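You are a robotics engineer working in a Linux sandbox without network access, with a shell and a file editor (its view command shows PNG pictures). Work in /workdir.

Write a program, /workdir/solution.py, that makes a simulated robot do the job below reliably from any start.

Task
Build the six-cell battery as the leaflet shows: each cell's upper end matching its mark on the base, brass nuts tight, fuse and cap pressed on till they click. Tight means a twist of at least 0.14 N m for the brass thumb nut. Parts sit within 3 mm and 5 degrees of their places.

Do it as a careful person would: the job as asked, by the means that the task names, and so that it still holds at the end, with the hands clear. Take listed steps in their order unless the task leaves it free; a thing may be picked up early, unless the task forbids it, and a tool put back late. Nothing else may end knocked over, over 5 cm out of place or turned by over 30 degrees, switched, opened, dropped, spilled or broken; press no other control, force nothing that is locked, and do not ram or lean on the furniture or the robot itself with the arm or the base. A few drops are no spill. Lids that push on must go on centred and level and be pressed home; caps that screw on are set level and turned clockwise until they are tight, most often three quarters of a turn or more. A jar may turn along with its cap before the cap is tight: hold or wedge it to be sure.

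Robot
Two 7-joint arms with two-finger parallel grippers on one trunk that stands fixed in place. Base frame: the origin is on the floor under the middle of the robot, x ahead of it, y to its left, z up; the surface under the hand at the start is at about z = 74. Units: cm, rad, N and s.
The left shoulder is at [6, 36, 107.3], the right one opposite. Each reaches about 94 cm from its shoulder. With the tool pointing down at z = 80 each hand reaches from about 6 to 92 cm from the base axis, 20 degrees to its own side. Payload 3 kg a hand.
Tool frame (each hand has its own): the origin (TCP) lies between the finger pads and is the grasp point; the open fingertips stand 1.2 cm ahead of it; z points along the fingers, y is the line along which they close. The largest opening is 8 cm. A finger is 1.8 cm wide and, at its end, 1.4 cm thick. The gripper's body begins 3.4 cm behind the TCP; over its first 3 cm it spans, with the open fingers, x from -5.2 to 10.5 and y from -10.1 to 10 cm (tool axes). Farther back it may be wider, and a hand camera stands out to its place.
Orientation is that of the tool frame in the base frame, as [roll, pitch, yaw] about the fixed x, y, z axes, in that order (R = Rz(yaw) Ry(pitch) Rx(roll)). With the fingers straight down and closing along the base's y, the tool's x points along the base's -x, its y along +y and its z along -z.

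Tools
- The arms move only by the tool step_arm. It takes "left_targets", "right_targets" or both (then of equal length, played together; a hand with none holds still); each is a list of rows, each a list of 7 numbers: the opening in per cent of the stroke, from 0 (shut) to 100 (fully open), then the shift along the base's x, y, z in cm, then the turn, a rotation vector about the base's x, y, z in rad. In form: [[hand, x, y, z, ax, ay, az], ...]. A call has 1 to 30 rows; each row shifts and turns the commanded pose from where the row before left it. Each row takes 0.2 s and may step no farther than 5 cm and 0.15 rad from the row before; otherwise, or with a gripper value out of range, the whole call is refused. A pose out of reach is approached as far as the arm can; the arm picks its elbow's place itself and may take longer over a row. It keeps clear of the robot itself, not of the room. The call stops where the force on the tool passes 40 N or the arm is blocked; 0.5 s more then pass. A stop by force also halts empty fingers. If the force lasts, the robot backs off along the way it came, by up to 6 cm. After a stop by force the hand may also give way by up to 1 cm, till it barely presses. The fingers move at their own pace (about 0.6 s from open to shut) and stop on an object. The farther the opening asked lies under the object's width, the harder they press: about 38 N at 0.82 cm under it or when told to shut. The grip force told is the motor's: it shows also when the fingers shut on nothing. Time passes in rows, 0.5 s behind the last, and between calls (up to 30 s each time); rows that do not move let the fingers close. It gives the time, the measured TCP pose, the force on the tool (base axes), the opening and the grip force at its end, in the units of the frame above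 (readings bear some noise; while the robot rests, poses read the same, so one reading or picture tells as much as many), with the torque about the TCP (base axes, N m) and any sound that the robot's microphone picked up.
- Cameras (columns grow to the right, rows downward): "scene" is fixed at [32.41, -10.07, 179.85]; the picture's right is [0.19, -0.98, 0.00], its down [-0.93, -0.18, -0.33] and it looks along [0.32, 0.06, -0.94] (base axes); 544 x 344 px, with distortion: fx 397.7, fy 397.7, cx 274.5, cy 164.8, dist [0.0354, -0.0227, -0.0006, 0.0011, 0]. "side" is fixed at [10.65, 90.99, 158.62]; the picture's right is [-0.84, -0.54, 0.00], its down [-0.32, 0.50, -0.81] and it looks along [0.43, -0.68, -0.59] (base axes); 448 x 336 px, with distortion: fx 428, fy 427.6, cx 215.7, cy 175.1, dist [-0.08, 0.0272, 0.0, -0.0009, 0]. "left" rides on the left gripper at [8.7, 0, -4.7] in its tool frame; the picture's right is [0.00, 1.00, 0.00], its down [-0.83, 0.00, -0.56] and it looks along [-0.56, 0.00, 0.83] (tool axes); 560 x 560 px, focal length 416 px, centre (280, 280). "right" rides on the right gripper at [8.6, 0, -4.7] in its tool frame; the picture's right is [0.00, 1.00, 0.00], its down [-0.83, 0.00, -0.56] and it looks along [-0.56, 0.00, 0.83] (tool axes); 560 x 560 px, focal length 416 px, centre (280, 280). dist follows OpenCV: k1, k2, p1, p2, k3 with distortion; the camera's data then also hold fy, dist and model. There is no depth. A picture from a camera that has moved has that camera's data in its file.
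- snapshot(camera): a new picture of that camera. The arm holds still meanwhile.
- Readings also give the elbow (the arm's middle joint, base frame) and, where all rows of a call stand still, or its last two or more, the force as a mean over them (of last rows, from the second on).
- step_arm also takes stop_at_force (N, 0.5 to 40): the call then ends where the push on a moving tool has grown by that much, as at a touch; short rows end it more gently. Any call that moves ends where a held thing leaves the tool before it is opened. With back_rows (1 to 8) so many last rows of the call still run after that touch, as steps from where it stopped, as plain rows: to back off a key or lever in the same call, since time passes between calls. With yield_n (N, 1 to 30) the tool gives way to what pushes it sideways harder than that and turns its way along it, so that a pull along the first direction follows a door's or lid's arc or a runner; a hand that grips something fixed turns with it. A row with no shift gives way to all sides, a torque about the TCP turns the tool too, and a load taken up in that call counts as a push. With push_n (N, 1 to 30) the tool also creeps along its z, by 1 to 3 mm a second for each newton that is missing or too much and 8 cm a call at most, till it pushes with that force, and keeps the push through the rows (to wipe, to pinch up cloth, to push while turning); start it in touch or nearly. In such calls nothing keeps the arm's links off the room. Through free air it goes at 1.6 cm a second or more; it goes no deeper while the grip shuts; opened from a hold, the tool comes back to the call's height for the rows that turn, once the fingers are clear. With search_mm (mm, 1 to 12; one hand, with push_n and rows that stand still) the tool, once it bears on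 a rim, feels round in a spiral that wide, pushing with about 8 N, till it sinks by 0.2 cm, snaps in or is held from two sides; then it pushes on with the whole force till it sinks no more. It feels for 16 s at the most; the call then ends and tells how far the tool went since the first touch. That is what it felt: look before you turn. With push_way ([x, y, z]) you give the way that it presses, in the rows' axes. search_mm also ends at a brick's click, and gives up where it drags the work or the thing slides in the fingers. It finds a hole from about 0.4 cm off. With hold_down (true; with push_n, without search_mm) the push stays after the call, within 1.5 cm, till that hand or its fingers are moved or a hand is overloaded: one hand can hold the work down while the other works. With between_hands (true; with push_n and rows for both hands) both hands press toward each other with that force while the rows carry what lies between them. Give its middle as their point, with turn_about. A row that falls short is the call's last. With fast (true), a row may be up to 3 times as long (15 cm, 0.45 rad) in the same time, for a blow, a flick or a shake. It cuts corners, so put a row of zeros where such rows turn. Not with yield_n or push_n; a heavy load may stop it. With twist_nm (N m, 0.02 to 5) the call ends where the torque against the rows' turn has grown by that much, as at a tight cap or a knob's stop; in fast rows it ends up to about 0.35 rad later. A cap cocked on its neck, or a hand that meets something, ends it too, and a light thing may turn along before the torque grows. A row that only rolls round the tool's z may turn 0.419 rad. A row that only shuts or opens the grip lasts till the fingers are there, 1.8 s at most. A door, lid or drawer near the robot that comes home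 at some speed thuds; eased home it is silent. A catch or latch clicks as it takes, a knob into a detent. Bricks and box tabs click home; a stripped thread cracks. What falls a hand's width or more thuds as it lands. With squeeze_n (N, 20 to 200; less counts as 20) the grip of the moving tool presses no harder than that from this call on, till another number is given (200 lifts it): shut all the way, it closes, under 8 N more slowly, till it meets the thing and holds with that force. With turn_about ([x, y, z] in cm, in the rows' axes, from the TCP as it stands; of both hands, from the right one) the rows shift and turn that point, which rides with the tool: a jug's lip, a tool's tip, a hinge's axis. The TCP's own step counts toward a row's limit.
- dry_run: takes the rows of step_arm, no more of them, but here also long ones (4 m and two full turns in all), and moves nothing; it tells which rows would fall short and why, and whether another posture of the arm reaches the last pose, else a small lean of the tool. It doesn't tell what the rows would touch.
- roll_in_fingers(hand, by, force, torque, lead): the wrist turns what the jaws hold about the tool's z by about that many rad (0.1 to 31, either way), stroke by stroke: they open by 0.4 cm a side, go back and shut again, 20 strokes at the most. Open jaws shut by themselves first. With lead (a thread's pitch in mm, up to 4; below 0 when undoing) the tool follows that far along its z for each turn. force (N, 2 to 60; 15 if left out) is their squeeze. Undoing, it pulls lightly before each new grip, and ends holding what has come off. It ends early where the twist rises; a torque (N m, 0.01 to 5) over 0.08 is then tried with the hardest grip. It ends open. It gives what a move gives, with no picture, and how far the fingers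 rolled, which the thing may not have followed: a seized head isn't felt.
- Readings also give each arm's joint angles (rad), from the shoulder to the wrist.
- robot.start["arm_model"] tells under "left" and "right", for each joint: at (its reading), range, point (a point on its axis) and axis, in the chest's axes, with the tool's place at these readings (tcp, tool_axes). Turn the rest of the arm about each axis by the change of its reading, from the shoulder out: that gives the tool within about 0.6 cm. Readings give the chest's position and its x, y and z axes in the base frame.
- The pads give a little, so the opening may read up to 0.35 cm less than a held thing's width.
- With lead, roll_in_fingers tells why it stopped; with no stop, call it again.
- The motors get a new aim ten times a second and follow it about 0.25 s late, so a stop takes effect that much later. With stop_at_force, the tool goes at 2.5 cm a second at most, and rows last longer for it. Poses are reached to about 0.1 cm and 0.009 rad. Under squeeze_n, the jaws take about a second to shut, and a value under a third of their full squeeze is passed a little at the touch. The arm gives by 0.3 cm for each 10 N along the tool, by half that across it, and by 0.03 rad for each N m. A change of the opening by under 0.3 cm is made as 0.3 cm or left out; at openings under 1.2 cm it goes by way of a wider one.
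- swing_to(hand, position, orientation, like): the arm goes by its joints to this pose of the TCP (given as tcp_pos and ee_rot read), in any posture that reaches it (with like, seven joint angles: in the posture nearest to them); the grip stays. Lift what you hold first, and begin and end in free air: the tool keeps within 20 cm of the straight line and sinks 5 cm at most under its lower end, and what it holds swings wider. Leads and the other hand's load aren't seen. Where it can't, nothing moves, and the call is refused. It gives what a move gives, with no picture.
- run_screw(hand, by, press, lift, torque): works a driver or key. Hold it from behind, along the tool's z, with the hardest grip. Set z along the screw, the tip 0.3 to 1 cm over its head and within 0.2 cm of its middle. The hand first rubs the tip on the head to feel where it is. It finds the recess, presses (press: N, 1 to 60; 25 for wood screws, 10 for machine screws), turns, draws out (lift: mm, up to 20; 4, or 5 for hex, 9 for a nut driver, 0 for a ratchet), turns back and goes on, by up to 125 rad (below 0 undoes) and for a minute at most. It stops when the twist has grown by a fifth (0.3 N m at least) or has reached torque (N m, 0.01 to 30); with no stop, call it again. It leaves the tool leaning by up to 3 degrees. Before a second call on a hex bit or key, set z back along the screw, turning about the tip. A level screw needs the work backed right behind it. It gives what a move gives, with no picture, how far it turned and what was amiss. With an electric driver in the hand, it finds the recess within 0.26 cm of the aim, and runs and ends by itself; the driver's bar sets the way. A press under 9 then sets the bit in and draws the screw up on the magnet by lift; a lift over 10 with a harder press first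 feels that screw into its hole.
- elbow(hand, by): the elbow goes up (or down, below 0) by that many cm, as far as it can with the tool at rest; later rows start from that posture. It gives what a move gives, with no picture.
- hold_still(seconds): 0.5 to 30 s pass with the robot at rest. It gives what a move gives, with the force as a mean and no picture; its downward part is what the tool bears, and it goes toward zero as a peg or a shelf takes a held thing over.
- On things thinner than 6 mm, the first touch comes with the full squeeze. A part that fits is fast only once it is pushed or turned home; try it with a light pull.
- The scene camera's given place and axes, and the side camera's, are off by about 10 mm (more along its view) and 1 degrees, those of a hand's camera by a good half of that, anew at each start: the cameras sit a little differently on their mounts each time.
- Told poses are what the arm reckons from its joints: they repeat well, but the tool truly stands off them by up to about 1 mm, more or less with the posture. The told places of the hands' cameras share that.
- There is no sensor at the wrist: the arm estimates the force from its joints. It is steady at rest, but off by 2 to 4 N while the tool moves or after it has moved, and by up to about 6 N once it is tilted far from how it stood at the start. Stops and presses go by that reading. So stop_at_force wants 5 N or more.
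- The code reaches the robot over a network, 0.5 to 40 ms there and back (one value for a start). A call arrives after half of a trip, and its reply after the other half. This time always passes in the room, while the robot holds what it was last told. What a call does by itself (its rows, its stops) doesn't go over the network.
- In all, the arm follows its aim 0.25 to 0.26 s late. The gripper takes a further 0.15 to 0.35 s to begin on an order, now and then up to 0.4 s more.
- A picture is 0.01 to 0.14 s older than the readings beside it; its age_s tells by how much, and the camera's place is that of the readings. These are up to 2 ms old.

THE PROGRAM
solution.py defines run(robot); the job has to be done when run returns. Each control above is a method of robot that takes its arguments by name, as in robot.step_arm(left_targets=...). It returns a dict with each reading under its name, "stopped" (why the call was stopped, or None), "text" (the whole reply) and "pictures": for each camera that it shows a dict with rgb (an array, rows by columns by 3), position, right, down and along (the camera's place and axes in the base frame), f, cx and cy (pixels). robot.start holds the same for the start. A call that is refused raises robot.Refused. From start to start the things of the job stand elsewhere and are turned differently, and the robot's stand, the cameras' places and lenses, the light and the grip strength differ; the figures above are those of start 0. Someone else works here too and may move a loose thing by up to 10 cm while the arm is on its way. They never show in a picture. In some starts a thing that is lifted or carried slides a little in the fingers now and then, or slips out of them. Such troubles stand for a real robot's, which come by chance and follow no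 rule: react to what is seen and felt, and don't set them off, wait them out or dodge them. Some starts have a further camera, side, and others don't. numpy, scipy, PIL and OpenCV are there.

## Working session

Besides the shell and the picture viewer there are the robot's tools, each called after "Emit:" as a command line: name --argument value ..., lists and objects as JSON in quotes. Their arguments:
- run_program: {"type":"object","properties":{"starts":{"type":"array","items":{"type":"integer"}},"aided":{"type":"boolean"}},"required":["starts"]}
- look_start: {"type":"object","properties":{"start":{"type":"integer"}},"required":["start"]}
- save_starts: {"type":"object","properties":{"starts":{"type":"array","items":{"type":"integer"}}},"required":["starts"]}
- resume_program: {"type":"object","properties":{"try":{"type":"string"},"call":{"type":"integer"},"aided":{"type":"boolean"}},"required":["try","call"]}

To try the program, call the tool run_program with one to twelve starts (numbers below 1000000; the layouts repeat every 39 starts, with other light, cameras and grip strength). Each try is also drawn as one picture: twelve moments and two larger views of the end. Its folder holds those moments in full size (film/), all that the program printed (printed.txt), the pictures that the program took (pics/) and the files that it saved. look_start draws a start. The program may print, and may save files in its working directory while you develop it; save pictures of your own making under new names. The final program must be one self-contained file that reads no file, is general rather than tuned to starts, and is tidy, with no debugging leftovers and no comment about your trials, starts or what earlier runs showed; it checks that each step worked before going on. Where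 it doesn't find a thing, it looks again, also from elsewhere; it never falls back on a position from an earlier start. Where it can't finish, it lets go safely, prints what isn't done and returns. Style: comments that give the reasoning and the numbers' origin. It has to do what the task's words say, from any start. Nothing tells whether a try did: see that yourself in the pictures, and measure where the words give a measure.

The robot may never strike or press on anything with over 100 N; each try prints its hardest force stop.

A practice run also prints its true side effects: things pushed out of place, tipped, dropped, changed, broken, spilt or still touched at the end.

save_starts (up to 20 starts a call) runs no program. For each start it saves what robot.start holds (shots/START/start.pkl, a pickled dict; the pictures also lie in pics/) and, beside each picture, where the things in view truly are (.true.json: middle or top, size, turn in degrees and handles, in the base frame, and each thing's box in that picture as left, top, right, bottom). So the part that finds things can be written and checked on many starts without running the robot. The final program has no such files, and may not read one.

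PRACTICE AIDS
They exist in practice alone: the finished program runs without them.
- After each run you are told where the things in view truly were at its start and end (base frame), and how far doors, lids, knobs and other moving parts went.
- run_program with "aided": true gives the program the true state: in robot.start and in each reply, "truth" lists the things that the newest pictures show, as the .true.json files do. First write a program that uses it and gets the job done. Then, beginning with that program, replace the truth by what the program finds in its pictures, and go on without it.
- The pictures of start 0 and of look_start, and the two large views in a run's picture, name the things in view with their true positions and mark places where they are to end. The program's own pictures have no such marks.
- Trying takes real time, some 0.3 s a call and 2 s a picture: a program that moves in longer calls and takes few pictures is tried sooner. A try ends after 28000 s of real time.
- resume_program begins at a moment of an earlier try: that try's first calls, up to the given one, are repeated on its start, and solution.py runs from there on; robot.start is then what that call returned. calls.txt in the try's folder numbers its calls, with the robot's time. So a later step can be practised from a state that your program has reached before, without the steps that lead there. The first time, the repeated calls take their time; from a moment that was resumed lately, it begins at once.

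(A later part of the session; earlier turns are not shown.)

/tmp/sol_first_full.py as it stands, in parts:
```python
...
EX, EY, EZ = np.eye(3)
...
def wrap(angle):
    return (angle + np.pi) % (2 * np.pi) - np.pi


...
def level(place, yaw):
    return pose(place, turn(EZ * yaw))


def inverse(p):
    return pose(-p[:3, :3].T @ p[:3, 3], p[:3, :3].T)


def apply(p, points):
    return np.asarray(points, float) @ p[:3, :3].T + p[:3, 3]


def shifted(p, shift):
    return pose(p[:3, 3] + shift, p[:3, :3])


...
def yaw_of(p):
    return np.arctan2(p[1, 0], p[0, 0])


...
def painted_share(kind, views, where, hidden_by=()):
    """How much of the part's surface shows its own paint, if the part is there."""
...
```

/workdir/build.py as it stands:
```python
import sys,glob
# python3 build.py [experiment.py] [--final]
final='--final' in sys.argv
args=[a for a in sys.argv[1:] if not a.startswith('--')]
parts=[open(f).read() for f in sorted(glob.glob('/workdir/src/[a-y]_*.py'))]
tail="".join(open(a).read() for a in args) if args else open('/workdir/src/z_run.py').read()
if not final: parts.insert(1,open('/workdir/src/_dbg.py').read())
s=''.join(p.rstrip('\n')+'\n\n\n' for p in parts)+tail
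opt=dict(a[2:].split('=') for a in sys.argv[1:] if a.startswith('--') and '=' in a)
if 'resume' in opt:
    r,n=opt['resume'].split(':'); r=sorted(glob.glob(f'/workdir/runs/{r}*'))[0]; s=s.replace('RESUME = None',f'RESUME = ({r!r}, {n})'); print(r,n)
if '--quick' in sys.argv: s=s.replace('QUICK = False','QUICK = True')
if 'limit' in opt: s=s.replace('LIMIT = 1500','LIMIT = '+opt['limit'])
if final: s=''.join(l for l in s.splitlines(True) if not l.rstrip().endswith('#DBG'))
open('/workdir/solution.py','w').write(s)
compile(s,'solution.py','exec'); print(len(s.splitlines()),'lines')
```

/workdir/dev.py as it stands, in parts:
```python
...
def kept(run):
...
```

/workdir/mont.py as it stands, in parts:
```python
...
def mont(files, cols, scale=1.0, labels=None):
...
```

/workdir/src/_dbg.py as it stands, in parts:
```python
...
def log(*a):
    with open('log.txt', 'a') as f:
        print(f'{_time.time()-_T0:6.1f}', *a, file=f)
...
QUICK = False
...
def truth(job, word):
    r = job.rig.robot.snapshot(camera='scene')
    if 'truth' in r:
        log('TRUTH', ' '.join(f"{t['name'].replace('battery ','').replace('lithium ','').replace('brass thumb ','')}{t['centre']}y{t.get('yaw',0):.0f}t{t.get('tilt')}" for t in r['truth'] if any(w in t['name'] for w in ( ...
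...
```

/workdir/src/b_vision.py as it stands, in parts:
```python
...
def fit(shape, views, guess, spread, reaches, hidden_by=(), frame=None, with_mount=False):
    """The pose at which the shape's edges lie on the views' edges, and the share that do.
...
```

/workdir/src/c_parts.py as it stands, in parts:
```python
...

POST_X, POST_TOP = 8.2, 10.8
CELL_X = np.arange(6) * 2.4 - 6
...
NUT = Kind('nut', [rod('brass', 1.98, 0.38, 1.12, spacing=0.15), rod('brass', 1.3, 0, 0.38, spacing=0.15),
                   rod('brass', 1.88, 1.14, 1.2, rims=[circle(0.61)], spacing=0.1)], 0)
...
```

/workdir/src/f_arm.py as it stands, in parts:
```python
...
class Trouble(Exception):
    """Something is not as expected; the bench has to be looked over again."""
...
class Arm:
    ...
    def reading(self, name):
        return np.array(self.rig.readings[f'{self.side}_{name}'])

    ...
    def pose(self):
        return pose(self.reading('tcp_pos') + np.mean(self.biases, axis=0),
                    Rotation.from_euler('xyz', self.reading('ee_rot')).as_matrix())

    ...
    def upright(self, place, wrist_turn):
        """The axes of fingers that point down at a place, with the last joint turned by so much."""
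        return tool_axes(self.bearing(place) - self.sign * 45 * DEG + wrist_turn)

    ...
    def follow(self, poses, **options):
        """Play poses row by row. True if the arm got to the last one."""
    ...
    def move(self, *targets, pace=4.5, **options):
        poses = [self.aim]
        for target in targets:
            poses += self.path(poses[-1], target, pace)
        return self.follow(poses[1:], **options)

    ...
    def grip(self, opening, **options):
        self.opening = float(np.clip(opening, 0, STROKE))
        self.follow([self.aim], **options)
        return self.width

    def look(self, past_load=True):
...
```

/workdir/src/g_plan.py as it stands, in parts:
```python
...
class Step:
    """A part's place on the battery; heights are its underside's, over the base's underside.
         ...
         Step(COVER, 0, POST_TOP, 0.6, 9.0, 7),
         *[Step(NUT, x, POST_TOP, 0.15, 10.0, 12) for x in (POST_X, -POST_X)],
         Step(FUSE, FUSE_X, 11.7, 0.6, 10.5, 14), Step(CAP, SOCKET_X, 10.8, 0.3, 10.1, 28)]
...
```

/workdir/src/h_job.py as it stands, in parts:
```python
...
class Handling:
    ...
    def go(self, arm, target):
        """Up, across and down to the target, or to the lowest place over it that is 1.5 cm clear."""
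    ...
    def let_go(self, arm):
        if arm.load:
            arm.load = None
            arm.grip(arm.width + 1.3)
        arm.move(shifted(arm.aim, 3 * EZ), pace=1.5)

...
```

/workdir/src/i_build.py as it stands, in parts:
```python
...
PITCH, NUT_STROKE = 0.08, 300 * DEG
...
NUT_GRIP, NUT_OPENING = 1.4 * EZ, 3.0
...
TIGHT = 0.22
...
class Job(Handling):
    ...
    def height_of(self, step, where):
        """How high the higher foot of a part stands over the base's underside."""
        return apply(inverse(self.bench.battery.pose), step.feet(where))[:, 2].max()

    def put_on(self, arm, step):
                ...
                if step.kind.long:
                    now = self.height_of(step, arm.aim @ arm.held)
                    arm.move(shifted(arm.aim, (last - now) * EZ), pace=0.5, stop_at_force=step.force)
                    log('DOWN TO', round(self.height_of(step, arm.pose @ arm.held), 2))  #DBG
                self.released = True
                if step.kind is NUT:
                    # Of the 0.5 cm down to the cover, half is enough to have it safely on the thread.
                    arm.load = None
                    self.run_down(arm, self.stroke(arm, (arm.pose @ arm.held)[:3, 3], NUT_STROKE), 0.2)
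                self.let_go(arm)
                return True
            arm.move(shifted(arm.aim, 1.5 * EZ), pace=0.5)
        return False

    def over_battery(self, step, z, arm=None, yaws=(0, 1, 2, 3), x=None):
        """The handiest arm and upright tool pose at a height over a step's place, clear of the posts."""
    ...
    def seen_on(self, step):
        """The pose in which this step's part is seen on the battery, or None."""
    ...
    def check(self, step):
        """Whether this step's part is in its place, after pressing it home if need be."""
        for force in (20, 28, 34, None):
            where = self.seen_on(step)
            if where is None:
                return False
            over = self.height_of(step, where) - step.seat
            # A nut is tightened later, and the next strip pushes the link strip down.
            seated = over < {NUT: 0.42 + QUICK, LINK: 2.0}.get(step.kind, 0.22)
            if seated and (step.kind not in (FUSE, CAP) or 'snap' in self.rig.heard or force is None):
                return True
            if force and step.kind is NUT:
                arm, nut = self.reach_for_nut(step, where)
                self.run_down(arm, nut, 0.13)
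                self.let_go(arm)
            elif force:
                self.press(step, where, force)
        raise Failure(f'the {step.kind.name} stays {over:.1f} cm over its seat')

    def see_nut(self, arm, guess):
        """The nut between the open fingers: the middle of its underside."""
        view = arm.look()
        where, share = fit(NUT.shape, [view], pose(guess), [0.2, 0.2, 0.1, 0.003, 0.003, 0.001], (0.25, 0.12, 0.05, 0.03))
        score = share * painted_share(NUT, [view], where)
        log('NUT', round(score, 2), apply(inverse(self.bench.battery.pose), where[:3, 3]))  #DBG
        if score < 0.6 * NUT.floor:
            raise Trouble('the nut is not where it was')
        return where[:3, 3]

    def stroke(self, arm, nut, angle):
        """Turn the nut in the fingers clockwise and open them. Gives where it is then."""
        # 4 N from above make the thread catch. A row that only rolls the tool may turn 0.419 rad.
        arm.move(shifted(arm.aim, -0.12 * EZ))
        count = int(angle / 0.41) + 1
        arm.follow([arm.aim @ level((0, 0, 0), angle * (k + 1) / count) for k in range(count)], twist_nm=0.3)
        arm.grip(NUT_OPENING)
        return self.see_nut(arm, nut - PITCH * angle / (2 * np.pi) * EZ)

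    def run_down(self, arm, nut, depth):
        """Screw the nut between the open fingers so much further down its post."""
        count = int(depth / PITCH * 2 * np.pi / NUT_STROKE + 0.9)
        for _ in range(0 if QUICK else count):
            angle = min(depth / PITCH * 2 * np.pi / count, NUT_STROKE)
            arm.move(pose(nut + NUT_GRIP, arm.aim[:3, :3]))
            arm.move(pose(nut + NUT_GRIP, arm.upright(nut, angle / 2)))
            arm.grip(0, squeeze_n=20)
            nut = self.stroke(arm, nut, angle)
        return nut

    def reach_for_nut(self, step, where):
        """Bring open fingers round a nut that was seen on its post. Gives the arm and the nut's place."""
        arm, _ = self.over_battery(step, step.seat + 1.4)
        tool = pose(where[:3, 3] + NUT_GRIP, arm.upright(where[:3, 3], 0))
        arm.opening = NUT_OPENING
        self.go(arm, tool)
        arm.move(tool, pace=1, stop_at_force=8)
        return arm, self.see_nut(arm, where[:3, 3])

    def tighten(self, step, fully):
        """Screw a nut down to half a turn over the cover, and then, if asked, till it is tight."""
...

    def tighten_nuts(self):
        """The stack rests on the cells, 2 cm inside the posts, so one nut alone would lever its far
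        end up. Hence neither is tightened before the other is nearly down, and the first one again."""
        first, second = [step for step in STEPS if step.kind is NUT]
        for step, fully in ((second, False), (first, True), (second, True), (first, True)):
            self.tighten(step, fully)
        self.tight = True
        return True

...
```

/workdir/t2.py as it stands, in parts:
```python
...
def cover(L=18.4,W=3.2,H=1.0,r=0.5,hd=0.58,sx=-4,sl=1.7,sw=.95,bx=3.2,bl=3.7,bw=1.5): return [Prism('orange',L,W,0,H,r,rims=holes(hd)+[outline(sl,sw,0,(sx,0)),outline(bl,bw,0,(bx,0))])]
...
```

```bash
cd /workdir && cp -r src old/src_ctx5 && python3 - <<'EOF'
import re
p='src/i_build.py'; s=open(p).read()
a=s.index("    def see_nut(self, arm, guess):"); b=s.index("    def tighten_nuts(self):")
s=s[:a]+'''    def see_nut(self, arm, guess):
        """The nut between the open fingers: the middle of its underside."""
        view = arm.look()
        where, share = fit(NUT.shape, [view], pose(guess), [0.2, 0.2, 0.1, 0.003, 0.003, 0.001], (0.25, 0.12, 0.05, 0.03))
        score = share * painted_share(NUT, [view], where)
        log('NUT', round(score, 2), apply(inverse(self.bench.battery.pose), where[:3, 3]))  #DBG
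        if score < 0.4 * NUT.floor:
            raise Trouble('the nut is not where it was')
        # One view tells the height poorly, but the nut can't be under its seat.
        return np.maximum(where[:3, 3], (-np.inf, -np.inf, self.bench.battery.pose[2, 3] + NUT_SEAT))

    def grip_nut(self, arm, nut, angle, squeeze):
        """Shut the fingers on the nut, with the wrist turned back for a stroke of that angle."""
        arm.move(pose(nut + NUT_GRIP, arm.aim[:3, :3]))
        arm.move(pose(nut + NUT_GRIP, arm.upright(nut, angle / 2)))
        arm.grip(0, squeeze_n=squeeze)

    def stroke(self, arm, nut, angle, pace=0.41, twist=0.3):
        """Turn the nut in the fingers clockwise and open them.

        Gives where the nut is then, and whether the twist stopped the stroke."""
        # 4 N from above make the thread catch. A row that only rolls the tool may turn 0.419 rad.
        arm.move(shifted(arm.aim, -0.12 * EZ))
        count = int(angle / pace) + 1
        before = arm.pose  #DBG
        free = arm.follow([arm.aim @ level((0, 0, 0), angle * (k + 1) / count) for k in range(count)], twist_nm=twist)
        log('STROKE', round(angle, 2), free, round(wrap(yaw_of(before) - yaw_of(arm.pose)), 2), arm.reading('gripper_force'))  #DBG
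        arm.grip(NUT_OPENING)
        return self.see_nut(arm, nut - PITCH * angle / (2 * np.pi) * EZ), not free

    def run_down(self, arm, nut, depth):
        """Screw the nut between the open fingers so much further down its post.

        The lightest grip slips on a seated nut before the battery turns along."""
        count = int(depth / PITCH * 2 * np.pi / NUT_STROKE + 0.9)
        for _ in range(count):
            if QUICK: break  #DBG
            angle = min(depth / PITCH * 2 * np.pi / count, NUT_STROKE)
            self.grip_nut(arm, nut, angle, 20)
            nut, _ = self.stroke(arm, nut, angle)
        return nut

    def reach_for_nut(self, step):
        """Bring open fingers round a nut on its post. Gives the arm, the nut's place and its gap over the cover."""
        where = self.seen_on(step)
        if where is None:
            raise Trouble('a nut was not seen on its post')
        arm, _ = self.over_battery(step, step.seat + 1.4)
        tool = pose(where[:3, 3] + NUT_GRIP, arm.upright(where[:3, 3], 0))
        arm.opening = NUT_OPENING
        self.go(arm, tool)
        arm.move(tool, pace=1, stop_at_force=8)
        return arm, self.see_nut(arm, where[:3, 3]), self.height_of(step, where) - step.seat

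    def screw_down(self, step, gap):
        """Screw a nut down till about that gap is left under it."""
        arm, nut, now = self.reach_for_nut(step)
        self.run_down(arm, nut, now - gap)
        self.let_go(arm)

    def tighten(self, step):
        """Seat a nut, then turn it with the hardest grip till the twist has stopped the wrist twice.

        The strokes are short, as the battery may turn along from some 0.25 N m on. A weak grip
        slips at about that twist, so a nut that stays seated through all rounds is tight as well."""
        arm, nut, gap = self.reach_for_nut(step)
        nut, stops = self.run_down(arm, nut, gap + PITCH / 4), 0
        for _ in range(6):
            if QUICK: break  #DBG
            self.grip_nut(arm, nut, 0, 200)
            nut, stopped = self.stroke(arm, nut, 0.7, 0.14, TIGHT)
            truth(self, 'nut')  #DBG
            stops += stopped
            if stops == 2:
                break
            if not stopped:
                nut = self.run_down(arm, nut, 0.8 * PITCH)
        self.let_go(arm)
        where = self.seen_on(step)
        if where is None or self.height_of(step, where) > step.seat + 0.12 + QUICK:
            raise Trouble('a nut did not come down on the cover')

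'''+s[b:]
s=s.replace('''        for step, fully in ((second, False), (first, True), (second, True), (first, True)):
            self.tighten(step, fully)
''','''        self.screw_down(second, PITCH / 2)
        for step in (first, second, first):
            self.tighten(step)
''')
s=s.replace('''                arm, nut = self.reach_for_nut(step, where)
                self.run_down(arm, nut, 0.13)
                self.let_go(arm)
''','''                self.screw_down(step, 0.25)
''')
s=s.replace("self.run_down(arm, self.stroke(arm, (arm.pose @ arm.held)[:3, 3], NUT_STROKE), 0.2)","self.run_down(arm, self.stroke(arm, (arm.pose @ arm.held)[:3, 3], NUT_STROKE)[0], 0.2)")
open(p,'w').write(s)
p='src/g_plan.py'; s=open(p).read()
s=s.replace("Step(NUT, x, POST_TOP, 0.15, 10.0, 12)","Step(NUT, x, POST_TOP, 0.15, NUT_SEAT, 12)")
open(p,'w').write(s)
p='src/c_parts.py'; s=open(p).read()
s=s.replace("POST_X, POST_TOP = 8.2, 10.8","POST_X, POST_TOP, NUT_SEAT = 8.2, 10.8, 10.0")
open(p,'w').write(s)
EOF
python3 build.py --resume=031:872
```

```text
/workdir/runs/031_start36 872
2050 lines
```

Emit:
resume_program --try "031_start36" --call 872 --aided true

```text
start 36: the program ran to its end; ended at 1451 s after 521 calls; force stops 0; side effects: none; picture: runs/034_start36/film.png
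truly, at the start (base frame, cm): battery base middle [62.4, -1.3, 79.4], turned -95.0 degrees; link strip middle [57.1, 22.3, 75.7], turned -90.0 degrees; black cell holder middle [69.1, 22.4, 76.0], turned -90.0 degrees; grey cell holder middle [39.3, -0.4, 74.6], turned 153.0 degrees; contact board middle [75.1, 22.4, 76.4], turned -90.0 degrees; battery cover middle [63.1, 22.4, 75.9], turned -90.0 degrees; lithium cell middle [46.2, -10.5, 77.5], turned 89.0 degrees; lithium cell middle [68.6, -20.6, 78.1], turned -93.0 degrees; lithium cell middle [79.9, -24.5, 77.5], turned -46.0 degrees; lithium cell middle [74.1, -15.7, 78.1], turned -93.0 degrees; lithium cell middle [73.9, -2.3, 77.5], turned -17.0 degrees; lithium cell middle [68.4, -25.8, 78.1], turned -93.0 degrees; brass thumb nut middle [53.7, -4.9, 74.6], turned 130.0 degrees; brass thumb nut middle [51.0, 0.9, 74.6], turned -24.0 degrees; purple fuse middle [78.8, -5.7, 74.4], turned 29.0 degrees; red socket cap middle [71.4, -7.3, 74.8], turned 94.0 degrees
truly, at the end (base frame, cm): battery base middle [58.5, 3.4, 79.4], turned -41.0 degrees; link strip middle [58.5, 3.4, 75.3], turned -41.0 degrees; black cell holder middle [58.6, 3.4, 76.2], turned -41.0 degrees; contact board middle [58.6, 3.3, 83.8], turned -41.0 degrees; battery cover middle [58.5, 3.4, 83.5], turned -41.0 degrees; brass thumb nut middle [64.7, -2.0, 84.6], turned -71.0 degrees; brass thumb nut middle [52.3, 8.7, 84.6], turned 99.0 degrees; purple fuse middle [49.9, -7.4, 74.4], turned 4.0 degrees; red socket cap middle [71.4, -7.3, 74.8], turned 94.0 degrees; blue case middle [49.5, 53.5, 75.5], turned -90.0 degrees; blue thumb nut middle [59.9, -56.5, 79.9], turned -90.0 degrees; drone canopy middle [63.0, -56.5, 78.3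], turned -90.0 degrees; blue thumb nut middle [66.1, -56.5, 79.9], turned -90.0 degrees; new board middle [58.6, -38.9, 75.2], turned -86.0 degrees; spares pad middle [58.0, -39.0, 74.4], turned -86.0 degrees; ducted frame middle [62.9, -56.5, 77.0], turned -90.0 degrees
Stopped because row 1 steps farther than a row can; nothing moved. Not done: fuse, cap.
```

```bash
cd /workdir && ./ls_ 034 200 | cut -c1-220; ./lg 034 | tail -22 | cut -c1-260
```

```text
   1.3 FOUND base[58.2  3.9 74.8]t0s0.37 cap[71.5 -7.1 74.9]t1s0.86 fuse[79.  -6.  74.7]t1s0.69
   1.3 STATE 875 13
   3.2 LOCATE 2 0.67 0.58 [58.314  3.995 74.193] [ 0.017  0.09  -0.037  0.006 -0.002  0.002]
   3.3 SEEN nut 0.74 [-8.582 -0.036 10.314 -7.982 -0.036 10.305]
   5.3 NUT 0.58 [-8.321 -0.149 10.324]
  22.2 STROKE 4.3 True -1.97 18.6
  25.0 NUT 0.72 [-8.337 -0.074 10.3  ]
  44.2 STROKE 4.3 True -1.98 17.9
  46.2 NUT 0.73 [-8.35  -0.101 10.253]
  64.0 STROKE 4.3 True -1.98 19.4
  66.1 NUT 0.72 [-8.346 -0.066 10.197]
  81.9 STROKE 4.3 True -1.98 18.4
  83.7 NUT 0.74 [-8.323 -0.037 10.118]
  99.3 STROKE 4.3 True -1.97 16.7
 101.4 NUT 0.68 [-8.334 -0.024 10.12 ]
 103.6 LOCATE 2 0.68 0.46 [58.113  3.958 74.303] [-0.141 -0.147  0.113 -0.001  0.001 -0.005]
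 103.8 SEEN nut 0.49 [ 7.916 -0.044 10.064  8.516 -0.044 10.059]
 105.8 NUT 0.68 [ 8.154 -0.066 10.04 ]
 120.8 STROKE 3.31 True -2.97 19.1
 123.1 NUT 0.46 [8.219 0.002 9.991]
 137.5 STROKE 3.31 True -2.97 16.8
 139.8 NUT 0.45 [8.241 0.059 9.963]
 149.5 STROKE 0.7 True 0.7 29.0
 151.5 NUT 0.56 [8.196 0.034 9.943]
 151.8 TRUTH base[58.1, 3.8, 79.4]y-36t0 nut[64.7, -1.0, 84.7]y98t0 nut[51.4, 8.6, 84.6]y104t0
 169.1 STROKE 5.03 True -1.25 18.8
 172.0 NUT 0.47 [8.304 0.043 9.863]
 184.0 STROKE 0.7 True 0.7 29.1
 186.2 NUT 0.55 [8.285 0.068 9.879]
 186.6 TRUTH base[58.1, 3.7, 79.4]y-35t0 nut[64.8, -1.0, 84.7]y131t0 nut[51.4, 8.4, 84.6]y105t0
 201.0 STROKE 5.03 True -1.26 17.4
 203.0 NUT 0.49 [8.364 0.064 9.82 ]
 209.8 STROKE 0.7 False 0.29 29.3
 211.6 NUT 0.65 [ 8.359 -0.001  9.856]
 212.0 TRUTH base[58.1, 3.7, 79.4]y-35t0 nut[64.8, -1.1, 84.6]y-45t0 nut[51.4, 8.4, 84.6]y104t0
 219.2 STROKE 0.7 False 0.35 28.7
 220.8 NUT 0.63 [ 8.331 -0.05   9.865]
 221.3 TRUTH base[58.1, 3.7, 79.4]y-35t0 nut[64.8, -1.1, 84.6]y-49t0 nut[51.4, 8.4, 84.6]y104t0
 224.3 LOCATE 2 0.59 0.41 [58.21   3.847 74.177] [ 0.143 -0.034 -0.128  0.003  0.003  0.005]
 224.4 SEEN nut 0.75 [ 7.921  0.035 10.017  8.521  0.035 10.016]
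 226.4 LOCATE 2 0.72 0.67 [58.159  3.843 74.255] [-0.038 -0.032  0.078 -0.006  0.004  0.004]
 226.6 SEEN nut 0.53 [-8.498  0.001 10.007 -7.898  0.001 10.003]
 228.2 NUT 0.51 [-8.238 -0.073  9.986]
 243.3 STROKE 2.09 True 2.09 16.8
 245.8 NUT 0.73 [-8.296 -0.075 10.029]
 253.2 STROKE 0.7 False 0.07 28.7
 255.7 NUT 0.56 [-8.273 -0.16  10.   ]
 256.1 TRUTH base[58.0, 3.7, 79.4]y-35t0 nut[64.8, -1.0, 84.6]y-48t0 nut[51.3, 8.4, 84.6]y105t0
 265.9 STROKE 0.7 False 0.54 28.8
 268.1 NUT 0.68 [-8.342 -0.123  9.995]
 268.5 TRUTH base[58.0, 3.7, 79.4]y-35t0 nut[64.8, -1.0, 84.6]y-48t0 nut[51.3, 8.4, 84.6]y105t0
 271.1 LOCATE 2 0.82 0.76 [58.101  3.958 74.145] [-0.115  0.06  -0.11   0.005  0.004  0.009]
 271.3 SEEN nut 0.54 [-8.504 -0.011 10.013 -7.904 -0.011 10.008]
 273.4 LOCATE 2 0.62 0.4 [58.089  3.872 74.149] [ 0.04  -0.078  0.005 -0.    -0.005 -0.001]
 273.5 SEEN nut 0.71 [ 7.934  0.034 10.032  8.534  0.034 10.029]
 275.2 NUT 0.67 [ 8.17   0.039 10.025]
 288.2 STROKE 4.05 True -2.23 16.3
 290.4 NUT 0.42 [ 8.205 -0.116  9.994]
 299.0 STROKE 0.7 False 0.07 29.1
 301.2 NUT 0.65 [ 8.098 -0.175 10.041]
 301.6 TRUTH base[58.0, 3.7, 79.4]y-36t0 nut[64.6, -1.1, 84.6]y-62t0 nut[51.3, 8.5, 84.6]y103t0
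 309.1 STROKE 0.7 False 0.11 28.9
 311.3 NUT 0.62 [ 8.09  -0.154 10.038]
 311.7 TRUTH base[58.0, 3.7, 79.4]y-36t0 nut[64.6, -1.1, 84.6]y-66t0 nut[51.3, 8.5, 84.6]y103t0
 314.9 LOCATE 2 0.58 0.37 [58.029  3.893 74.143] [-0.061 -0.017 -0.005 -0.001  0.    -0.021]
 315.0 SEEN nut 0.73 [ 7.922  0.04  10.017  8.522  0.04  10.011]
 315.0 STATE 1064 13
 315.5 PICK 4.66 right fuse
 318.2 INSPECT fuse 0.76 [78.786 -5.49  74.169] 0 [ 0.104 -0.043 -0.091 -0.013 -0.012  0.008]
 318.2 STATE 1070 13
 318.6 PICK 4.88 right fuse
 319.7 TAKE right fuse 0.75 cost 2.7 lean 8 False [ 0.043 -0.001 -0.    -0.     0.     0.001]
 320.8 GRIP 1.91 3.2
 321.5 TROUBLE the fingers did not get hold of the fuse
 321.9 TRUTH base[58.0, 3.7, 79.4]y-36t0 black cell holder[58.0, 3.7, 76.2]y-36t0 contact board[58.0, 3.7, 83.8]y-36t0 cover[58.0, 3.7, 83.5]y-36t0 nut[64.6, -1.1, 84.6]y-66t0 nut[51.3, 8.5, 84.6]y103
 321.9 STATE 1080 13
 343.1 SURVEYED
 352.7 FOUND base[57.9  3.8 75. ]t0s0.48 cap[71.4 -7.1 74.9]t2s0.80 fuse[79.2 -5.6 74.5]t3s0.67
 354.7 PICK 3.2 right fuse
 357.3 INSPECT fuse 0.8 [79.222 -5.059 74.116] 1 [ 0.071 -0.076  0.013 -0.03   0.017  0.004]
 357.3 STATE 1128 13
 357.4 PICK 3.13 right fuse
 358.4 TAKE right fuse 0.71 cost 1.1 lean 15 True [ 0.099  0.038 -0.001 -0.     0.     0.002]
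 359.8 GRIP 3.11 3.2
 361.5 HELD fuse 0.34 28 [-0.123  0.022 -0.373 -0.005  0.368  0.001]
 361.5 STATE 1136 13
 361.5 PUT right fuse (0, 0) None
 362.5 STAGE 1.65
 365.2 HELD fuse 0.45 27 [ 0.201  0.022 -0.02   0.004  0.005 -0.004]
 366.1 DOWN fuse [51.643 -7.451 74.   ] 36
 366.9 STATE 1144 13
 367.1 PICK 0.87 left fuse
 371.8 INSPECT fuse 0.81 [51.862 -7.944 74.031] 1 [-0.116 -0.527  0.031 -0.007 -0.025  0.01 ]
 371.8 STATE 1151 13
 371.9 PICK 0.95 left fuse
 372.9 TAKE left fuse 0.89 cost 0.9 lean 23 True [-0.015  0.014 -0.    -0.     0.    -0.002]
 373.9 GRIP 2.83 2.85
 374.9 HELD fuse 0.77 0 [-0.029  0.007 -0.139  0.034  0.015  0.016]
 374.9 STATE 1159 13
 375.1 PUT left fuse (0, 0) (0.0, 10.5)
 380.7 LOCATE 2 0.47 0.35 [58.093  3.769 73.998] [ 0.192  0.079 -0.354  0.004 -0.003  0.013]
 384.3 HELD fuse 0.47 27 [ 0.018 -0.028 -0.142  0.014  0.009  0.012]
 389.1 HELD fuse 0.51 0 [ 0.003 -0.057 -0.151  0.014  0.01   0.007]
 390.3 LOCATE 3 0.43 0.31 [57.994  3.674 74.006] [-0.026 -0.135  0.008 -0.006 -0.    -0.006]
 398.4 AT [ 2.905  0.007 12.161  3.505  0.006 12.159]
 404.4 HELD fuse 0.36 27 [-0.005 -0.292 -0.393 -0.605  0.017  0.013]
 404.4 IN 11.89 False
 408.2 PUT left fuse (0, 0) (0.0, 10.5)
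 412.2 LOCATE 2 0.6 0.49 [58.05   3.77  73.977] [-0.01   0.111 -0.029  0.009  0.    -0.013]
 414.7 HELD fuse 0.5 23 [ 0.004  0.057  0.322  0.615 -0.013 -0.006]
 420.8 HELD fuse 0.55 2 [ 0.009  0.26   0.319 -0.176  0.009  0.002]
 421.3 LOCATE 3 0.55 0.44 [58.046  3.741 73.974] [ 0.013 -0.026 -0.003 -0.002 -0.002  0.004]
 424.1 AT [ 2.896  0.034 12.046  3.496  0.032 12.046]
 430.7 HELD fuse 0.24 27 [ 0.028 -0.25  -0.017  0.599 -0.014  0.003]
 430.7 IN 11.45 False
 435.3 PUT left fuse (0.08, 0) None
 436.9 STAGE 1.07
 441.4 HELD fuse 0.58 10 [-0.039 -0.155 -0.302 -0.417  0.011 -0.011]
 441.9 DOWN fuse [52.016 -9.561 74.   ] 6
 442.6 STATE 1196 13
 442.8 PICK 0.85 left fuse
 444.7 INSPECT fuse 0.89 [51.929 -9.481 73.947] 3 [-0.078  0.088 -0.053 -0.017 -0.054 -0.012]
 444.7 STATE 1201 13
 444.9 PICK 1.03 left fuse
 446.1 TAKE left fuse 0.86 cost 1.0 lean 22 True [ 0.007  0.015 -0.     0.    -0.     0.005]
 447.0 GRIP 2.81 2.85
 448.1 HELD fuse 0.86 0 [-0.02   0.038 -0.028  0.001  0.012  0.013]
 448.1 STATE 1209 13
 448.2 PUT left fuse (0, 0) (0.0, 10.5)
 453.1 LOCATE 2 0.5 0.41 [58.041  3.735 73.963] [-0.    -0.007 -0.01   0.003 -0.    -0.003]
 455.5 HELD fuse 0.47 27 [-0.058 -0.035  0.029 -0.602  0.018  0.016]
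 462.7 HELD fuse 0.56 15 [ 0.076  0.062 -0.054  0.594 -0.015 -0.003]
 463.2 LOCATE 3 0.53 0.42 [57.924  3.629 73.966] [-0.031 -0.155  0.004 -0.005 -0.    -0.013]
 474.9 AT [ 2.898 -0.027 12.116  3.498 -0.03  12.12 ]
 481.1 HELD fuse 0.38 27 [-0.013 -0.218 -0.209 -0.595  0.019 -0.   ]
 481.1 IN 11.89 False
 485.3 PUT left fuse (0, 0) (0.0, 10.5)
 489.4 LOCATE 2 0.57 0.46 [57.959  3.685 73.959] [-0.006  0.066 -0.007  0.002  0.001 -0.   ]
 491.7 HELD fuse 0.54 23 [ 0.001  0.059  0.296  0.605 -0.013 -0.003]
 498.7 HELD fuse 0.49 27 [-0.001  0.005  0.002  0.012  0.006 -0.002]
 499.7 LOCATE 3 0.48 0.37 [57.964  3.69  73.975] [ 0.001  0.008  0.015 -0.001 -0.001  0.001]
 511.9 AT [ 2.912  0.021 12.213  3.512  0.022 12.209]
 519.3 HELD fuse 0.2 27 [-0.011 -0.256 -0.285 -0.574  0.015  0.   ]
 519.3 IN 11.45 False
 524.1 PUT left fuse (0.08, 0) (0.0, 10.5)
 528.7 LOCATE 2 0.5 0.41 [57.988  3.743 73.988] [-0.013  0.056  0.013  0.001  0.004 -0.025]
 530.8 HELD fuse 0.51 23 [ 0.011  0.064  0.382  0.563 -0.012  0.003]
 537.4 HELD fuse 0.49 27 [-0.007 -0.004 -0.005  0.017  0.005 -0.005]
 538.4 LOCATE 3 0.47 0.36 [57.989  3.727 73.998] [ 0.011 -0.011  0.01  -0.002 -0.002  0.003]
 551.6 AT [ 2.996  0.023 12.143  3.596  0.021 12.142]
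 557.4 HELD fuse 0.34 27 [ 0.008 -0.209 -0.207 -0.594  0.013  0.003]
 557.4 IN 11.64 False
 561.6 PUT left fuse (-0.08, 0) (0.0, 10.5)
 565.1 LOCATE 2 0.59 0.47 [58.055  3.725 73.944] [ 0.052  0.039 -0.054  0.006  0.    -0.019]
 567.1 HELD fuse 0.48 27 [ 0.001  0.063  0.286  0.595 -0.014  0.003]
 573.6 HELD fuse 0.48 27 [-0.009 -0.003 -0.005  0.011  0.003 -0.005]
 574.0 LOCATE 3 0.52 0.4 [58.083  3.733 73.955] [ 0.017  0.024  0.011  0.    -0.002  0.004]
 580.4 AT [ 2.807  0.016 12.158  3.407  0.015 12.154]
 587.1 HELD fuse 0.16 27 [-0.003 -0.242 -0.27  -0.563  0.011 -0.   ]
 587.1 TROUBLE the fuse could not be made out in the fingers
 589.1 TRUTH base[58.0, 3.7, 79.4]y-39t0 link strip[57.9, 3.7, 75.3]y-39t0 black cell holder[58.0, 3.7, 76.2]y-39t0 grey cell holder[58.0, 3.7, 82.2]y141t0 contact board[58.0, 3.7, 83.8]y-39t0 cover[5
 589.1 STATE 1280 13
 618.9 SURVEYED
 629.3 FOUND base[57.9  3.8 74.8]t0s0.53 cap[71.4 -7.2 74.9]t2s0.80
 632.1 PUT left fuse (0, 0) (0.0, 10.5)
 636.1 LOCATE 2 0.52 0.41 [58.004  3.755 73.935] [ 0.163  0.031 -0.29   0.001 -0.003  0.006]
 638.4 HELD fuse 0.5 0 [ 0.002  0.001 -0.013  0.008  0.005 -0.   ]
 642.5 HELD fuse 0.51 0 [ 0.002 -0.003 -0.013  0.01   0.004  0.001]
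 643.4 LOCATE 3 0.45 0.33 [57.958  3.718 73.94 ] [-0.013 -0.057  0.006 -0.002 -0.    -0.002]
 657.0 AT [ 2.857  0.035 12.188  3.456  0.034 12.182]
 664.0 HELD fuse 0.23 27 [-0.026 -0.214 -0.209 -0.595  0.011  0.004]
 664.0 IN 11.33 False
 668.7 PUT left fuse (0, 0) (0.0, 10.5)
 673.4 LOCATE 2 0.61 0.49 [58.572  3.428 73.957] [ 0.659  0.163  0.015  0.008  0.003 -0.021]
 675.2 HELD fuse 0.51 12 [ 0.03   0.071  0.267  0.553 -0.015 -0.002]
 679.4 HELD fuse 0.51 0 [0.002 0.    0.008 0.048 0.004 0.   ]
 679.8 LOCATE 3 0.54 0.44 [58.555  3.389 73.943] [ 0.012 -0.04  -0.014 -0.002 -0.002  0.003]
 682.3 AT [ 2.909  0.015 12.194  3.509  0.009 12.197]
 688.6 HELD fuse 0.21 27 [ 0.01  -0.178 -0.199 -0.534  0.008  0.002]
 688.6 IN 11.41 False
 693.2 PUT left fuse (0.08, 0) (0.0, 10.5)
 697.7 LOCATE 2 0.55 0.45 [58.654  3.404 73.948] [ 0.066  0.075  0.004 -0.002 -0.001 -0.012]
 699.8 HELD fuse 0.51 2 [-0.002 -0.001  0.493 -0.02   0.    -0.002]
 704.5 HELD fuse 0.52 10 [-0.016 -0.001  0.668 -0.001  0.002 -0.001]
 704.9 LOCATE 3 0.52 0.42 [58.655  3.402 73.955] [ 0.003 -0.001  0.007  0.    -0.001 -0.   ]
 710.3 AT [ 2.997 -0.001 12.159  3.597  0.002 12.156]
 715.2 HELD fuse 0.48 27 [ 0.011  0.055 -0.829  0.626 -0.01   0.004]
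 715.2 IN 11.52 False
 718.4 PUT left fuse (-0.08, 0) (0.0, 10.5)
 722.8 LOCATE 2 0.49 0.4 [58.692  3.452 73.953] [-0.005  0.062 -0.003  0.001  0.004  0.01 ]
 725.1 HELD fuse 0.49 27 [ 0.005 -0.014 -0.031  0.004  0.005  0.002]
 729.3 HELD fuse 0.51 2 [ 0.001  0.288  0.344 -0.224  0.006 -0.   ]
 730.2 LOCATE 3 0.44 0.33 [58.649  3.418 73.958] [-0.011 -0.054  0.006 -0.001 -0.001 -0.003]
 737.0 HELD fuse 0.53 0 [-0.021 -0.195 -0.433  0.005 -0.     0.   ]
 737.5 DOWN fuse [49.897 -7.492 74.   ] 5
 739.7 TRUTH base[58.5, 3.4, 79.4]y-41t0 link strip[58.5, 3.4, 75.3]y-41t0 black cell holder[58.6, 3.4, 76.2]y-41t0 contact board[58.6, 3.3, 83.8]y-41t0 cover[58.5, 3.4, 83.5]y-41t0 nut[64.7, -2.0, 84
 721.3     picture 135 left
 722.2     +'left': 7} t=1432.5 L[58.6, 7.96, 88.77] F[2.9, 1.2, 3.7] w2.81 J[-0.1, 0.8, 0.3, 1.6, 0.8, 1.5, -2.4] | 
 722.6     picture 136 left
 722.8 LOCATE 2 0.49 0.4 [58.692  3.452 73.953] [-0.005  0.062 -0.003  0.001  0.004  0.01 ]
 724.1     +'left': 2} t=1433.9 L[61.78, 2.31, 88.35] F[4.2, -0.1, 0.9] w2.81 J[0.0, 0.9, 0.3, 1.4, 0.8, 1.5, -2.3] | 
 724.6     picture 137 left
 725.1 HELD fuse 0.49 27 [ 0.005 -0.014 -0.031  0.004  0.005  0.002]
 727.3     +'left': 1} t=1435.2 L[61.83, 2.36, 87.86] F[4.0, 0.1, 2.1] w2.81 J[0.0, 0.9, 0.3, 1.4, 0.8, 1.5, -2.3] | 
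 728.7     +'left': 1, 'stop_at_force': 8} t=1435.9 L[61.83, 2.34, 87.33] F[3.3, 0.2, 2.0] w2.81 J[0.0, 0.9, 0.3, 1.4, 0.8, 1.5, -2.3] | 
 729.2     picture 138 left
 729.3 HELD fuse 0.51 2 [ 0.001  0.288  0.344 -0.224  0.006 -0.   ]
 730.2 LOCATE 3 0.44 0.33 [58.649  3.418 73.958] [-0.011 -0.054  0.006 -0.001 -0.001 -0.003]
 736.6     +'left': 25} t=1443.2 L[49.98, -8.64, 77.14] F[-0.5, -2.9, 1.3] w2.81 J[1.0, 1.0, -0.1, 1.4, -0.3, 1.3, -0.5] | 
 737.0     picture 139 left
 737.0 HELD fuse 0.53 0 [-0.021 -0.195 -0.433  0.005 -0.     0.   ]
 737.5     +'left': 2, 'stop_at_force': 6} t=1444.1 L[49.96, -8.6, 76.1] F[0.7, -1.3, 3.9] w2.81 J[1.0, 1.0, -0.1, 1.4, -0.3, 1.3, -0.5] | 
 737.5 DOWN fuse [49.897 -7.492 74.   ] 5
 737.8     +'left': 1} t=1445.3 L[49.96, -8.6, 76.09] F[0.6, -1.4, 4.0] w4.1 J[1.0, 1.0, -0.1, 1.4, -0.3, 1.3, -0.5] | 
 738.1     +'left': 3} t=1446.4 L[49.92, -8.61, 79.06] F[-0.3, -2.3, 1.7] w4.1 J[1.0, 0.9, -0.1, 1.4, -0.3, 1.4, -0.5] | 
 738.5     +'left': 5} t=1447.9 L[49.94, -8.58, 100.06] F[0.3, -1.8, 1.2] w4.1 J[1.0, 0.6, -0.1, 1.3, -0.3, 1.7, -0.6] | 
 739.3     +swing_to {'hand': 'left'} t=1451.1 L[40.02, 50.0, 109.97] F[1.5, -2.6, 2.2] w4.1 J[-0.4, -0.6, 0.0, 2.6, 0.0, 1.2, -0.4] | 
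 739.7 TRUTH base[58.5, 3.4, 79.4]y-41t0 link strip[58.5, 3.4, 75.3]y-41t0 black cell holder[58.6, 3.4, 76.2]y-41t0 contact board[58.6, 3.3, 83.8]y-41t0 cover[58.5, 3.4, 83.5]y-41t0 nut[64.7, -2.0, 84.6]y-71t0 nut[52.3, 8.7, 84.6]y99t0 purple fuse[49.9, -7.4, 
```

```bash
cd /workdir && ./lg 034 | awk '$1>374 && $1<432' | cut -c1-200; cat mont.py; cat dev.py | head -60
```

```text
 374.5     +'left': 3} t=1200.8 L[52.29, -8.74, 79.18] F[0.9, -0.8, 0.9] w2.83 J[0.4, 1.0, 0.5, 1.4, -0.5, 1.3, 0.1] | 
 374.9     picture 66 left
 374.9 HELD fuse 0.77 0 [-0.029  0.007 -0.139  0.034  0.015  0.016]
 374.9 STATE 1159 13
 375.1 PUT left fuse (0, 0) (0.0, 10.5)
 377.7     +'left': 25} t=1206.5 L[57.59, 7.98, 89.21] F[3.3, 1.3, 2.2] w2.83 J[-0.7, 1.2, 1.2, 1.8, 0.0, 1.1, -1.9] | 
 378.4     picture 67 left
 379.5     +'left': 7} t=1208.4 L[67.22, 0.84, 89.41] F[2.3, 0.5, 1.5] w2.83 J[-0.3, 1.4, 1.1, 1.2, 0.0, 1.4, -1.9] | 
 380.0     picture 68 left
 380.7 LOCATE 2 0.47 0.35 [58.093  3.769 73.998] [ 0.192  0.079 -0.354  0.004 -0.003  0.013]
 383.1     +'left': 6} t=1210.9 L[61.15, 2.53, 88.53] F[2.4, 0.8, 1.3] w2.83 J[-0.6, 1.3, 1.1, 1.6, 0.0, 1.2, -1.9] | 
 383.7     picture 69 left
 384.3 HELD fuse 0.47 27 [ 0.018 -0.028 -0.142  0.014  0.009  0.012]
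 387.1     +'left': 1} t=1212.2 L[61.16, 2.55, 88.0] F[1.3, -0.2, 3.2] w2.83 J[-0.5, 1.3, 1.1, 1.6, 0.0, 1.1, -1.9] | 
 388.5     +'left': 1, 'stop_at_force': 8} t=1213.0 L[61.16, 2.56, 87.49] F[1.5, -0.4, 3.4] w2.83 J[-0.5, 1.3, 1.1, 1.6, 0.0, 1.1, -1.9] | 
 389.1     picture 70 left
 389.1 HELD fuse 0.51 0 [ 0.003 -0.057 -0.151  0.014  0.01   0.007]
 390.3 LOCATE 3 0.43 0.31 [57.994  3.674 74.006] [-0.026 -0.135  0.008 -0.006 -0.    -0.006]
 394.4     +'left': 2} t=1215.1 L[61.2, 2.59, 87.46] F[3.0, 0.0, 2.5] w2.83 J[-0.5, 1.3, 1.1, 1.6, 0.0, 1.2, -1.9] | 
 396.5     +'left': 2} t=1216.0 L[61.24, 2.69, 87.43] F[2.3, 0.7, 2.9] w2.83 J[-0.5, 1.3, 1.1, 1.6, 0.0, 1.2, -1.9] | 
 398.4     +'left': 2} t=1217.0 L[61.23, 2.66, 87.46] F[2.8, 0.6, 1.8] w2.83 J[-0.5, 1.3, 1.1, 1.6, 0.0, 1.2, -1.9] | 
 398.4 AT [ 2.905  0.007 12.161  3.505  0.006 12.159]
 403.2     +'left': 11, 'stop_at_force': 14} t=1219.1 L[61.29, 2.7, 86.71] F[3.0, 0.6, 3.2] w2.83 J[-0.5, 1.3, 1.1, 1.6, 0.0, 1.2, -1.9] | stopped in row 8 (left hand): the force on the tool changed b
 403.8     picture 71 left
 404.4 HELD fuse 0.36 27 [-0.005 -0.292 -0.393 -0.605  0.017  0.013]
 404.4 IN 11.89 False
 408.1     +'left': 4} t=1221.1 L[61.22, 2.65, 88.19] F[3.6, -0.5, 1.7] w2.83 J[-0.5, 1.3, 1.1, 1.6, 0.0, 1.2, -1.9] | 
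 408.2 PUT left fuse (0, 0) (0.0, 10.5)
 410.0     +'left': 5} t=1222.6 L[66.75, 0.35, 90.85] F[2.0, 0.0, 0.3] w2.83 J[-0.3, 1.0, 1.0, 1.5, -0.2, 1.1, -1.7] | 
 410.6     picture 72 left
 411.2     +'left': 3} t=1223.8 L[57.01, 7.5, 90.42] F[3.2, -0.6, 0.6] w2.83 J[-0.6, 0.8, 1.1, 2.0, -0.2, 0.9, -1.7] | 
 411.9     picture 73 left
 412.2 LOCATE 2 0.6 0.49 [58.05   3.77  73.977] [-0.01   0.111 -0.029  0.009  0.    -0.013]
 413.6     +'left': 2} t=1225.2 L[61.12, 2.73, 88.97] F[1.4, 1.0, 0.8] w2.83 J[-0.4, 0.9, 1.0, 1.8, -0.2, 0.9, -1.7] | 
 414.3     picture 74 left
 414.7 HELD fuse 0.5 23 [ 0.004  0.057  0.322  0.615 -0.013 -0.006]
 418.6     +'left': 5} t=1227.4 L[61.2, 2.74, 87.91] F[3.0, 0.8, 3.0] w2.83 J[-0.5, 1.3, 1.1, 1.6, 0.0, 1.2, -1.9] | 
 420.0     +'left': 1, 'stop_at_force': 8} t=1228.2 L[61.18, 2.72, 87.42] F[3.3, -0.3, 2.7] w2.83 J[-0.5, 1.3, 1.1, 1.6, 0.0, 1.2, -1.9] | 
 420.6     picture 75 left
 420.8 HELD fuse 0.55 2 [ 0.009  0.26   0.319 -0.176  0.009  0.002]
 421.3 LOCATE 3 0.55 0.44 [58.046  3.741 73.974] [ 0.013 -0.026 -0.003 -0.002 -0.002  0.004]
 424.1     +'left': 2} t=1229.7 L[61.08, 2.55, 87.62] F[2.4, 0.6, 2.2] w2.83 J[-0.5, 1.2, 1.1, 1.6, -0.0, 1.1, -1.9] | 
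 424.1 AT [ 2.896  0.034 12.046  3.496  0.032 12.046]
 429.4     +'left': 11, 'stop_at_force': 14} t=1232.0 L[61.07, 2.54, 86.63] F[1.7, -0.3, -0.3] w2.83 J[-0.5, 1.2, 1.1, 1.6, -0.0, 1.1, -1.9] | stopped in row 9 (left hand): the force on the tool chang
 430.1     picture 76 left
 430.7 HELD fuse 0.24 27 [ 0.028 -0.25  -0.017  0.599 -0.014  0.003]
 430.7 IN 11.45 False
import sys, cv2, numpy as np
def mont(files, cols, scale=1.0, labels=None):
    ims=[cv2.imread(f) if isinstance(f,str) else f for f in files]
    h=max(i.shape[0] for i in ims); w=max(i.shape[1] for i in ims)
    rows=(len(ims)+cols-1)//cols
    H,W=int(h*scale),int(w*scale)
    out=np.zeros((rows*H,cols*W,3),np.uint8)
    for k,i in enumerate(ims):
        i=cv2.resize(i,None,fx=scale,fy=scale,interpolation=cv2.INTER_CUBIC if scale>1 else cv2.INTER_AREA)
        i=i[:H,:W]
        if labels: cv2.putText(i,str(labels[k]),(3,14),0,0.5,(0,255,255),1)
        r,c=divmod(k,cols); out[r*H:r*H+i.shape[0],c*W:c*W+i.shape[1]]=i
    return out
if __name__=='__main__':
    o=sys.argv[1]; cols=int(sys.argv[2]); sc=float(sys.argv[3]); fs=sys.argv[4:]
    cv2.imwrite(o,mont(fs,cols,sc,[f[-22:] for f in fs]))
import glob,pickle,json,sys,os
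exec("".join(open(f).read() for f in sorted(glob.glob("/workdir/src/[a-y]_*.py"))))
QUICK=False
def log(*a): pass
from mont import mont
np.set_printoptions(precision=3,suppress=True,linewidth=160)
def draw(view,shape,where,scale=2,reach=None,crop=True,hidden=(),img=None):
    im=cv2.resize(view.rgb[:,:,::-1],None,fx=scale,fy=scale,interpolation=cv2.INTER_CUBIC) if img is None else img
    f=find_edges(view,shape,where,reach or 0.05,hidden)
    px=view.project(apply(where,f[:,:3]))
    for p,r in zip(px,f):
        ok=r[7]>0.25 and abs(r[8])<1
        cv2.circle(im,tuple(np.round(((p+0.5)*scale-0.5)*16).astype(int)),12,(0,255,0) if ok else (255,0,255),-1,cv2.LINE_AA,4)
    if crop and len(px):
        lo=np.maximum((px.min(0)-15)*scale,0).astype(int); hi=((px.max(0)+15)*scale).astype(int)
        im=im[lo[1]:hi[1],lo[0]:hi[0]]
    return im
def rectify(view,where,z,xr,yr,res=0.01):
    xs=np.arange(xr[0],xr[1],res); ys=np.arange(yr[1],yr[0],-res)
    X,Y=np.meshgrid(xs,ys); P=np.stack([X,Y,0*X+z],-1)
    px=view.project(apply(where,P)).astype(np.float32)
    return cv2.remap(view.rgb[:,:,::-1].copy(),px,None,cv2.INTER_CUBIC)
def grid(im,xr,yr,res,step=1.0):
    im=im.copy()
    for x in np.arange(np.ceil(xr[0]/step)*step,xr[1],step):
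        c=int(round((x-xr[0])/res)); im[::4,min(c,im.shape[1]-1)]=(255,255,0); cv2.putText(im,f'{x:g}',(c+2,10),0,0.35,(255,255,0),1)
    for y in np.arange(np.ceil(yr[0]/step)*step,yr[1],step):
        r=int(round((yr[1]-y)/res)); im[min(r,im.shape[0]-1),::4]=(255,255,0); cv2.putText(im,f'{y:g}',(2,r-2),0,0.35,(255,255,0),1)
    return im
def loadpic(path):
    d=json.load(open(path+'.json')); d['rgb']=cv2.imread(path+'.png')[:,:,::-1].copy(); return d
def tune(make,par,views,guess,spread,rng=0.12,rounds=2,keys=None,hidden=()):
    par=dict(par); w,q=fit(make(**par),views,guess,spread,hidden_by=hidden)
    for it in range(rounds):
        for k in keys or par:
            vals=par[k]+np.linspace(-rng,rng,13)/(1+it); cs=[]
            for v in vals:
                if v<0 and k.startswith('r'): cs.append(9); continue
                sh=make(**{**par,k:v})
                w2,_=fit(sh,views,w,spread,(0.08,),hidden_by=hidden)
                f=np.vstack([find_edges(V,sh,w2,0.05,hidden) for V in views])
                cs.append(np.sum(f[:,7]*np.minimum(np.abs(f[:,8]),1.5))/f[:,7].sum())
            par[k]=float(vals[np.argmin(cs)])
            w,q=fit(make(**par),views,w,spread,(0.1,0.05),hidden_by=hidden)
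    print({k:round(v,3) for k,v in par.items()},'q',round(q,2),'cost',round(min(cs),3),w[:3,3],rotvec_of(w[:3,:3])/DEG)
    return par,w
def kept(run):
    d=sorted(glob.glob(f'/workdir/runs/{run}*'))[0]
    K=pickle.load(open(d+'/kept.pkl','rb'))
    fs=sorted([f for f in glob.glob(d+'/pics/*_left.png')+glob.glob(d+'/pics/*_right.png')],key=lambda f:int(os.path.basename(f).split('_')[0]))
    fs=fs[-len(K):]; V=[]; cams={'left':Camera(),'right':Camera()}
    for k,f in zip(K,fs):
        p=dict(k['pic'],rgb=cv2.imread(f)[:,:,::-1].copy())
        cams[k['side']].mount=k['mount']; cams[k['side']].white=k.get('white',cams[k['side']].white)
        v=View(p,cams[k['side']],finger_solids(k['tool'],k['width'])); v.side=k['side']; v.width=k['width']; v.file=f; V.append(v)
    return V
```

```bash
cd /workdir && python3 - <<'EOF'
from dev import *
V=kept('034')
print(len(V))
ims=[V[k].rgb[:,:,::-1].copy() for k in (66,70,71,74,75,76)]
cv2.imwrite('tmp/m.png',mont(ims,3,1.0,[66,70,71,74,75,76]))
EOF
```

```text
140
```

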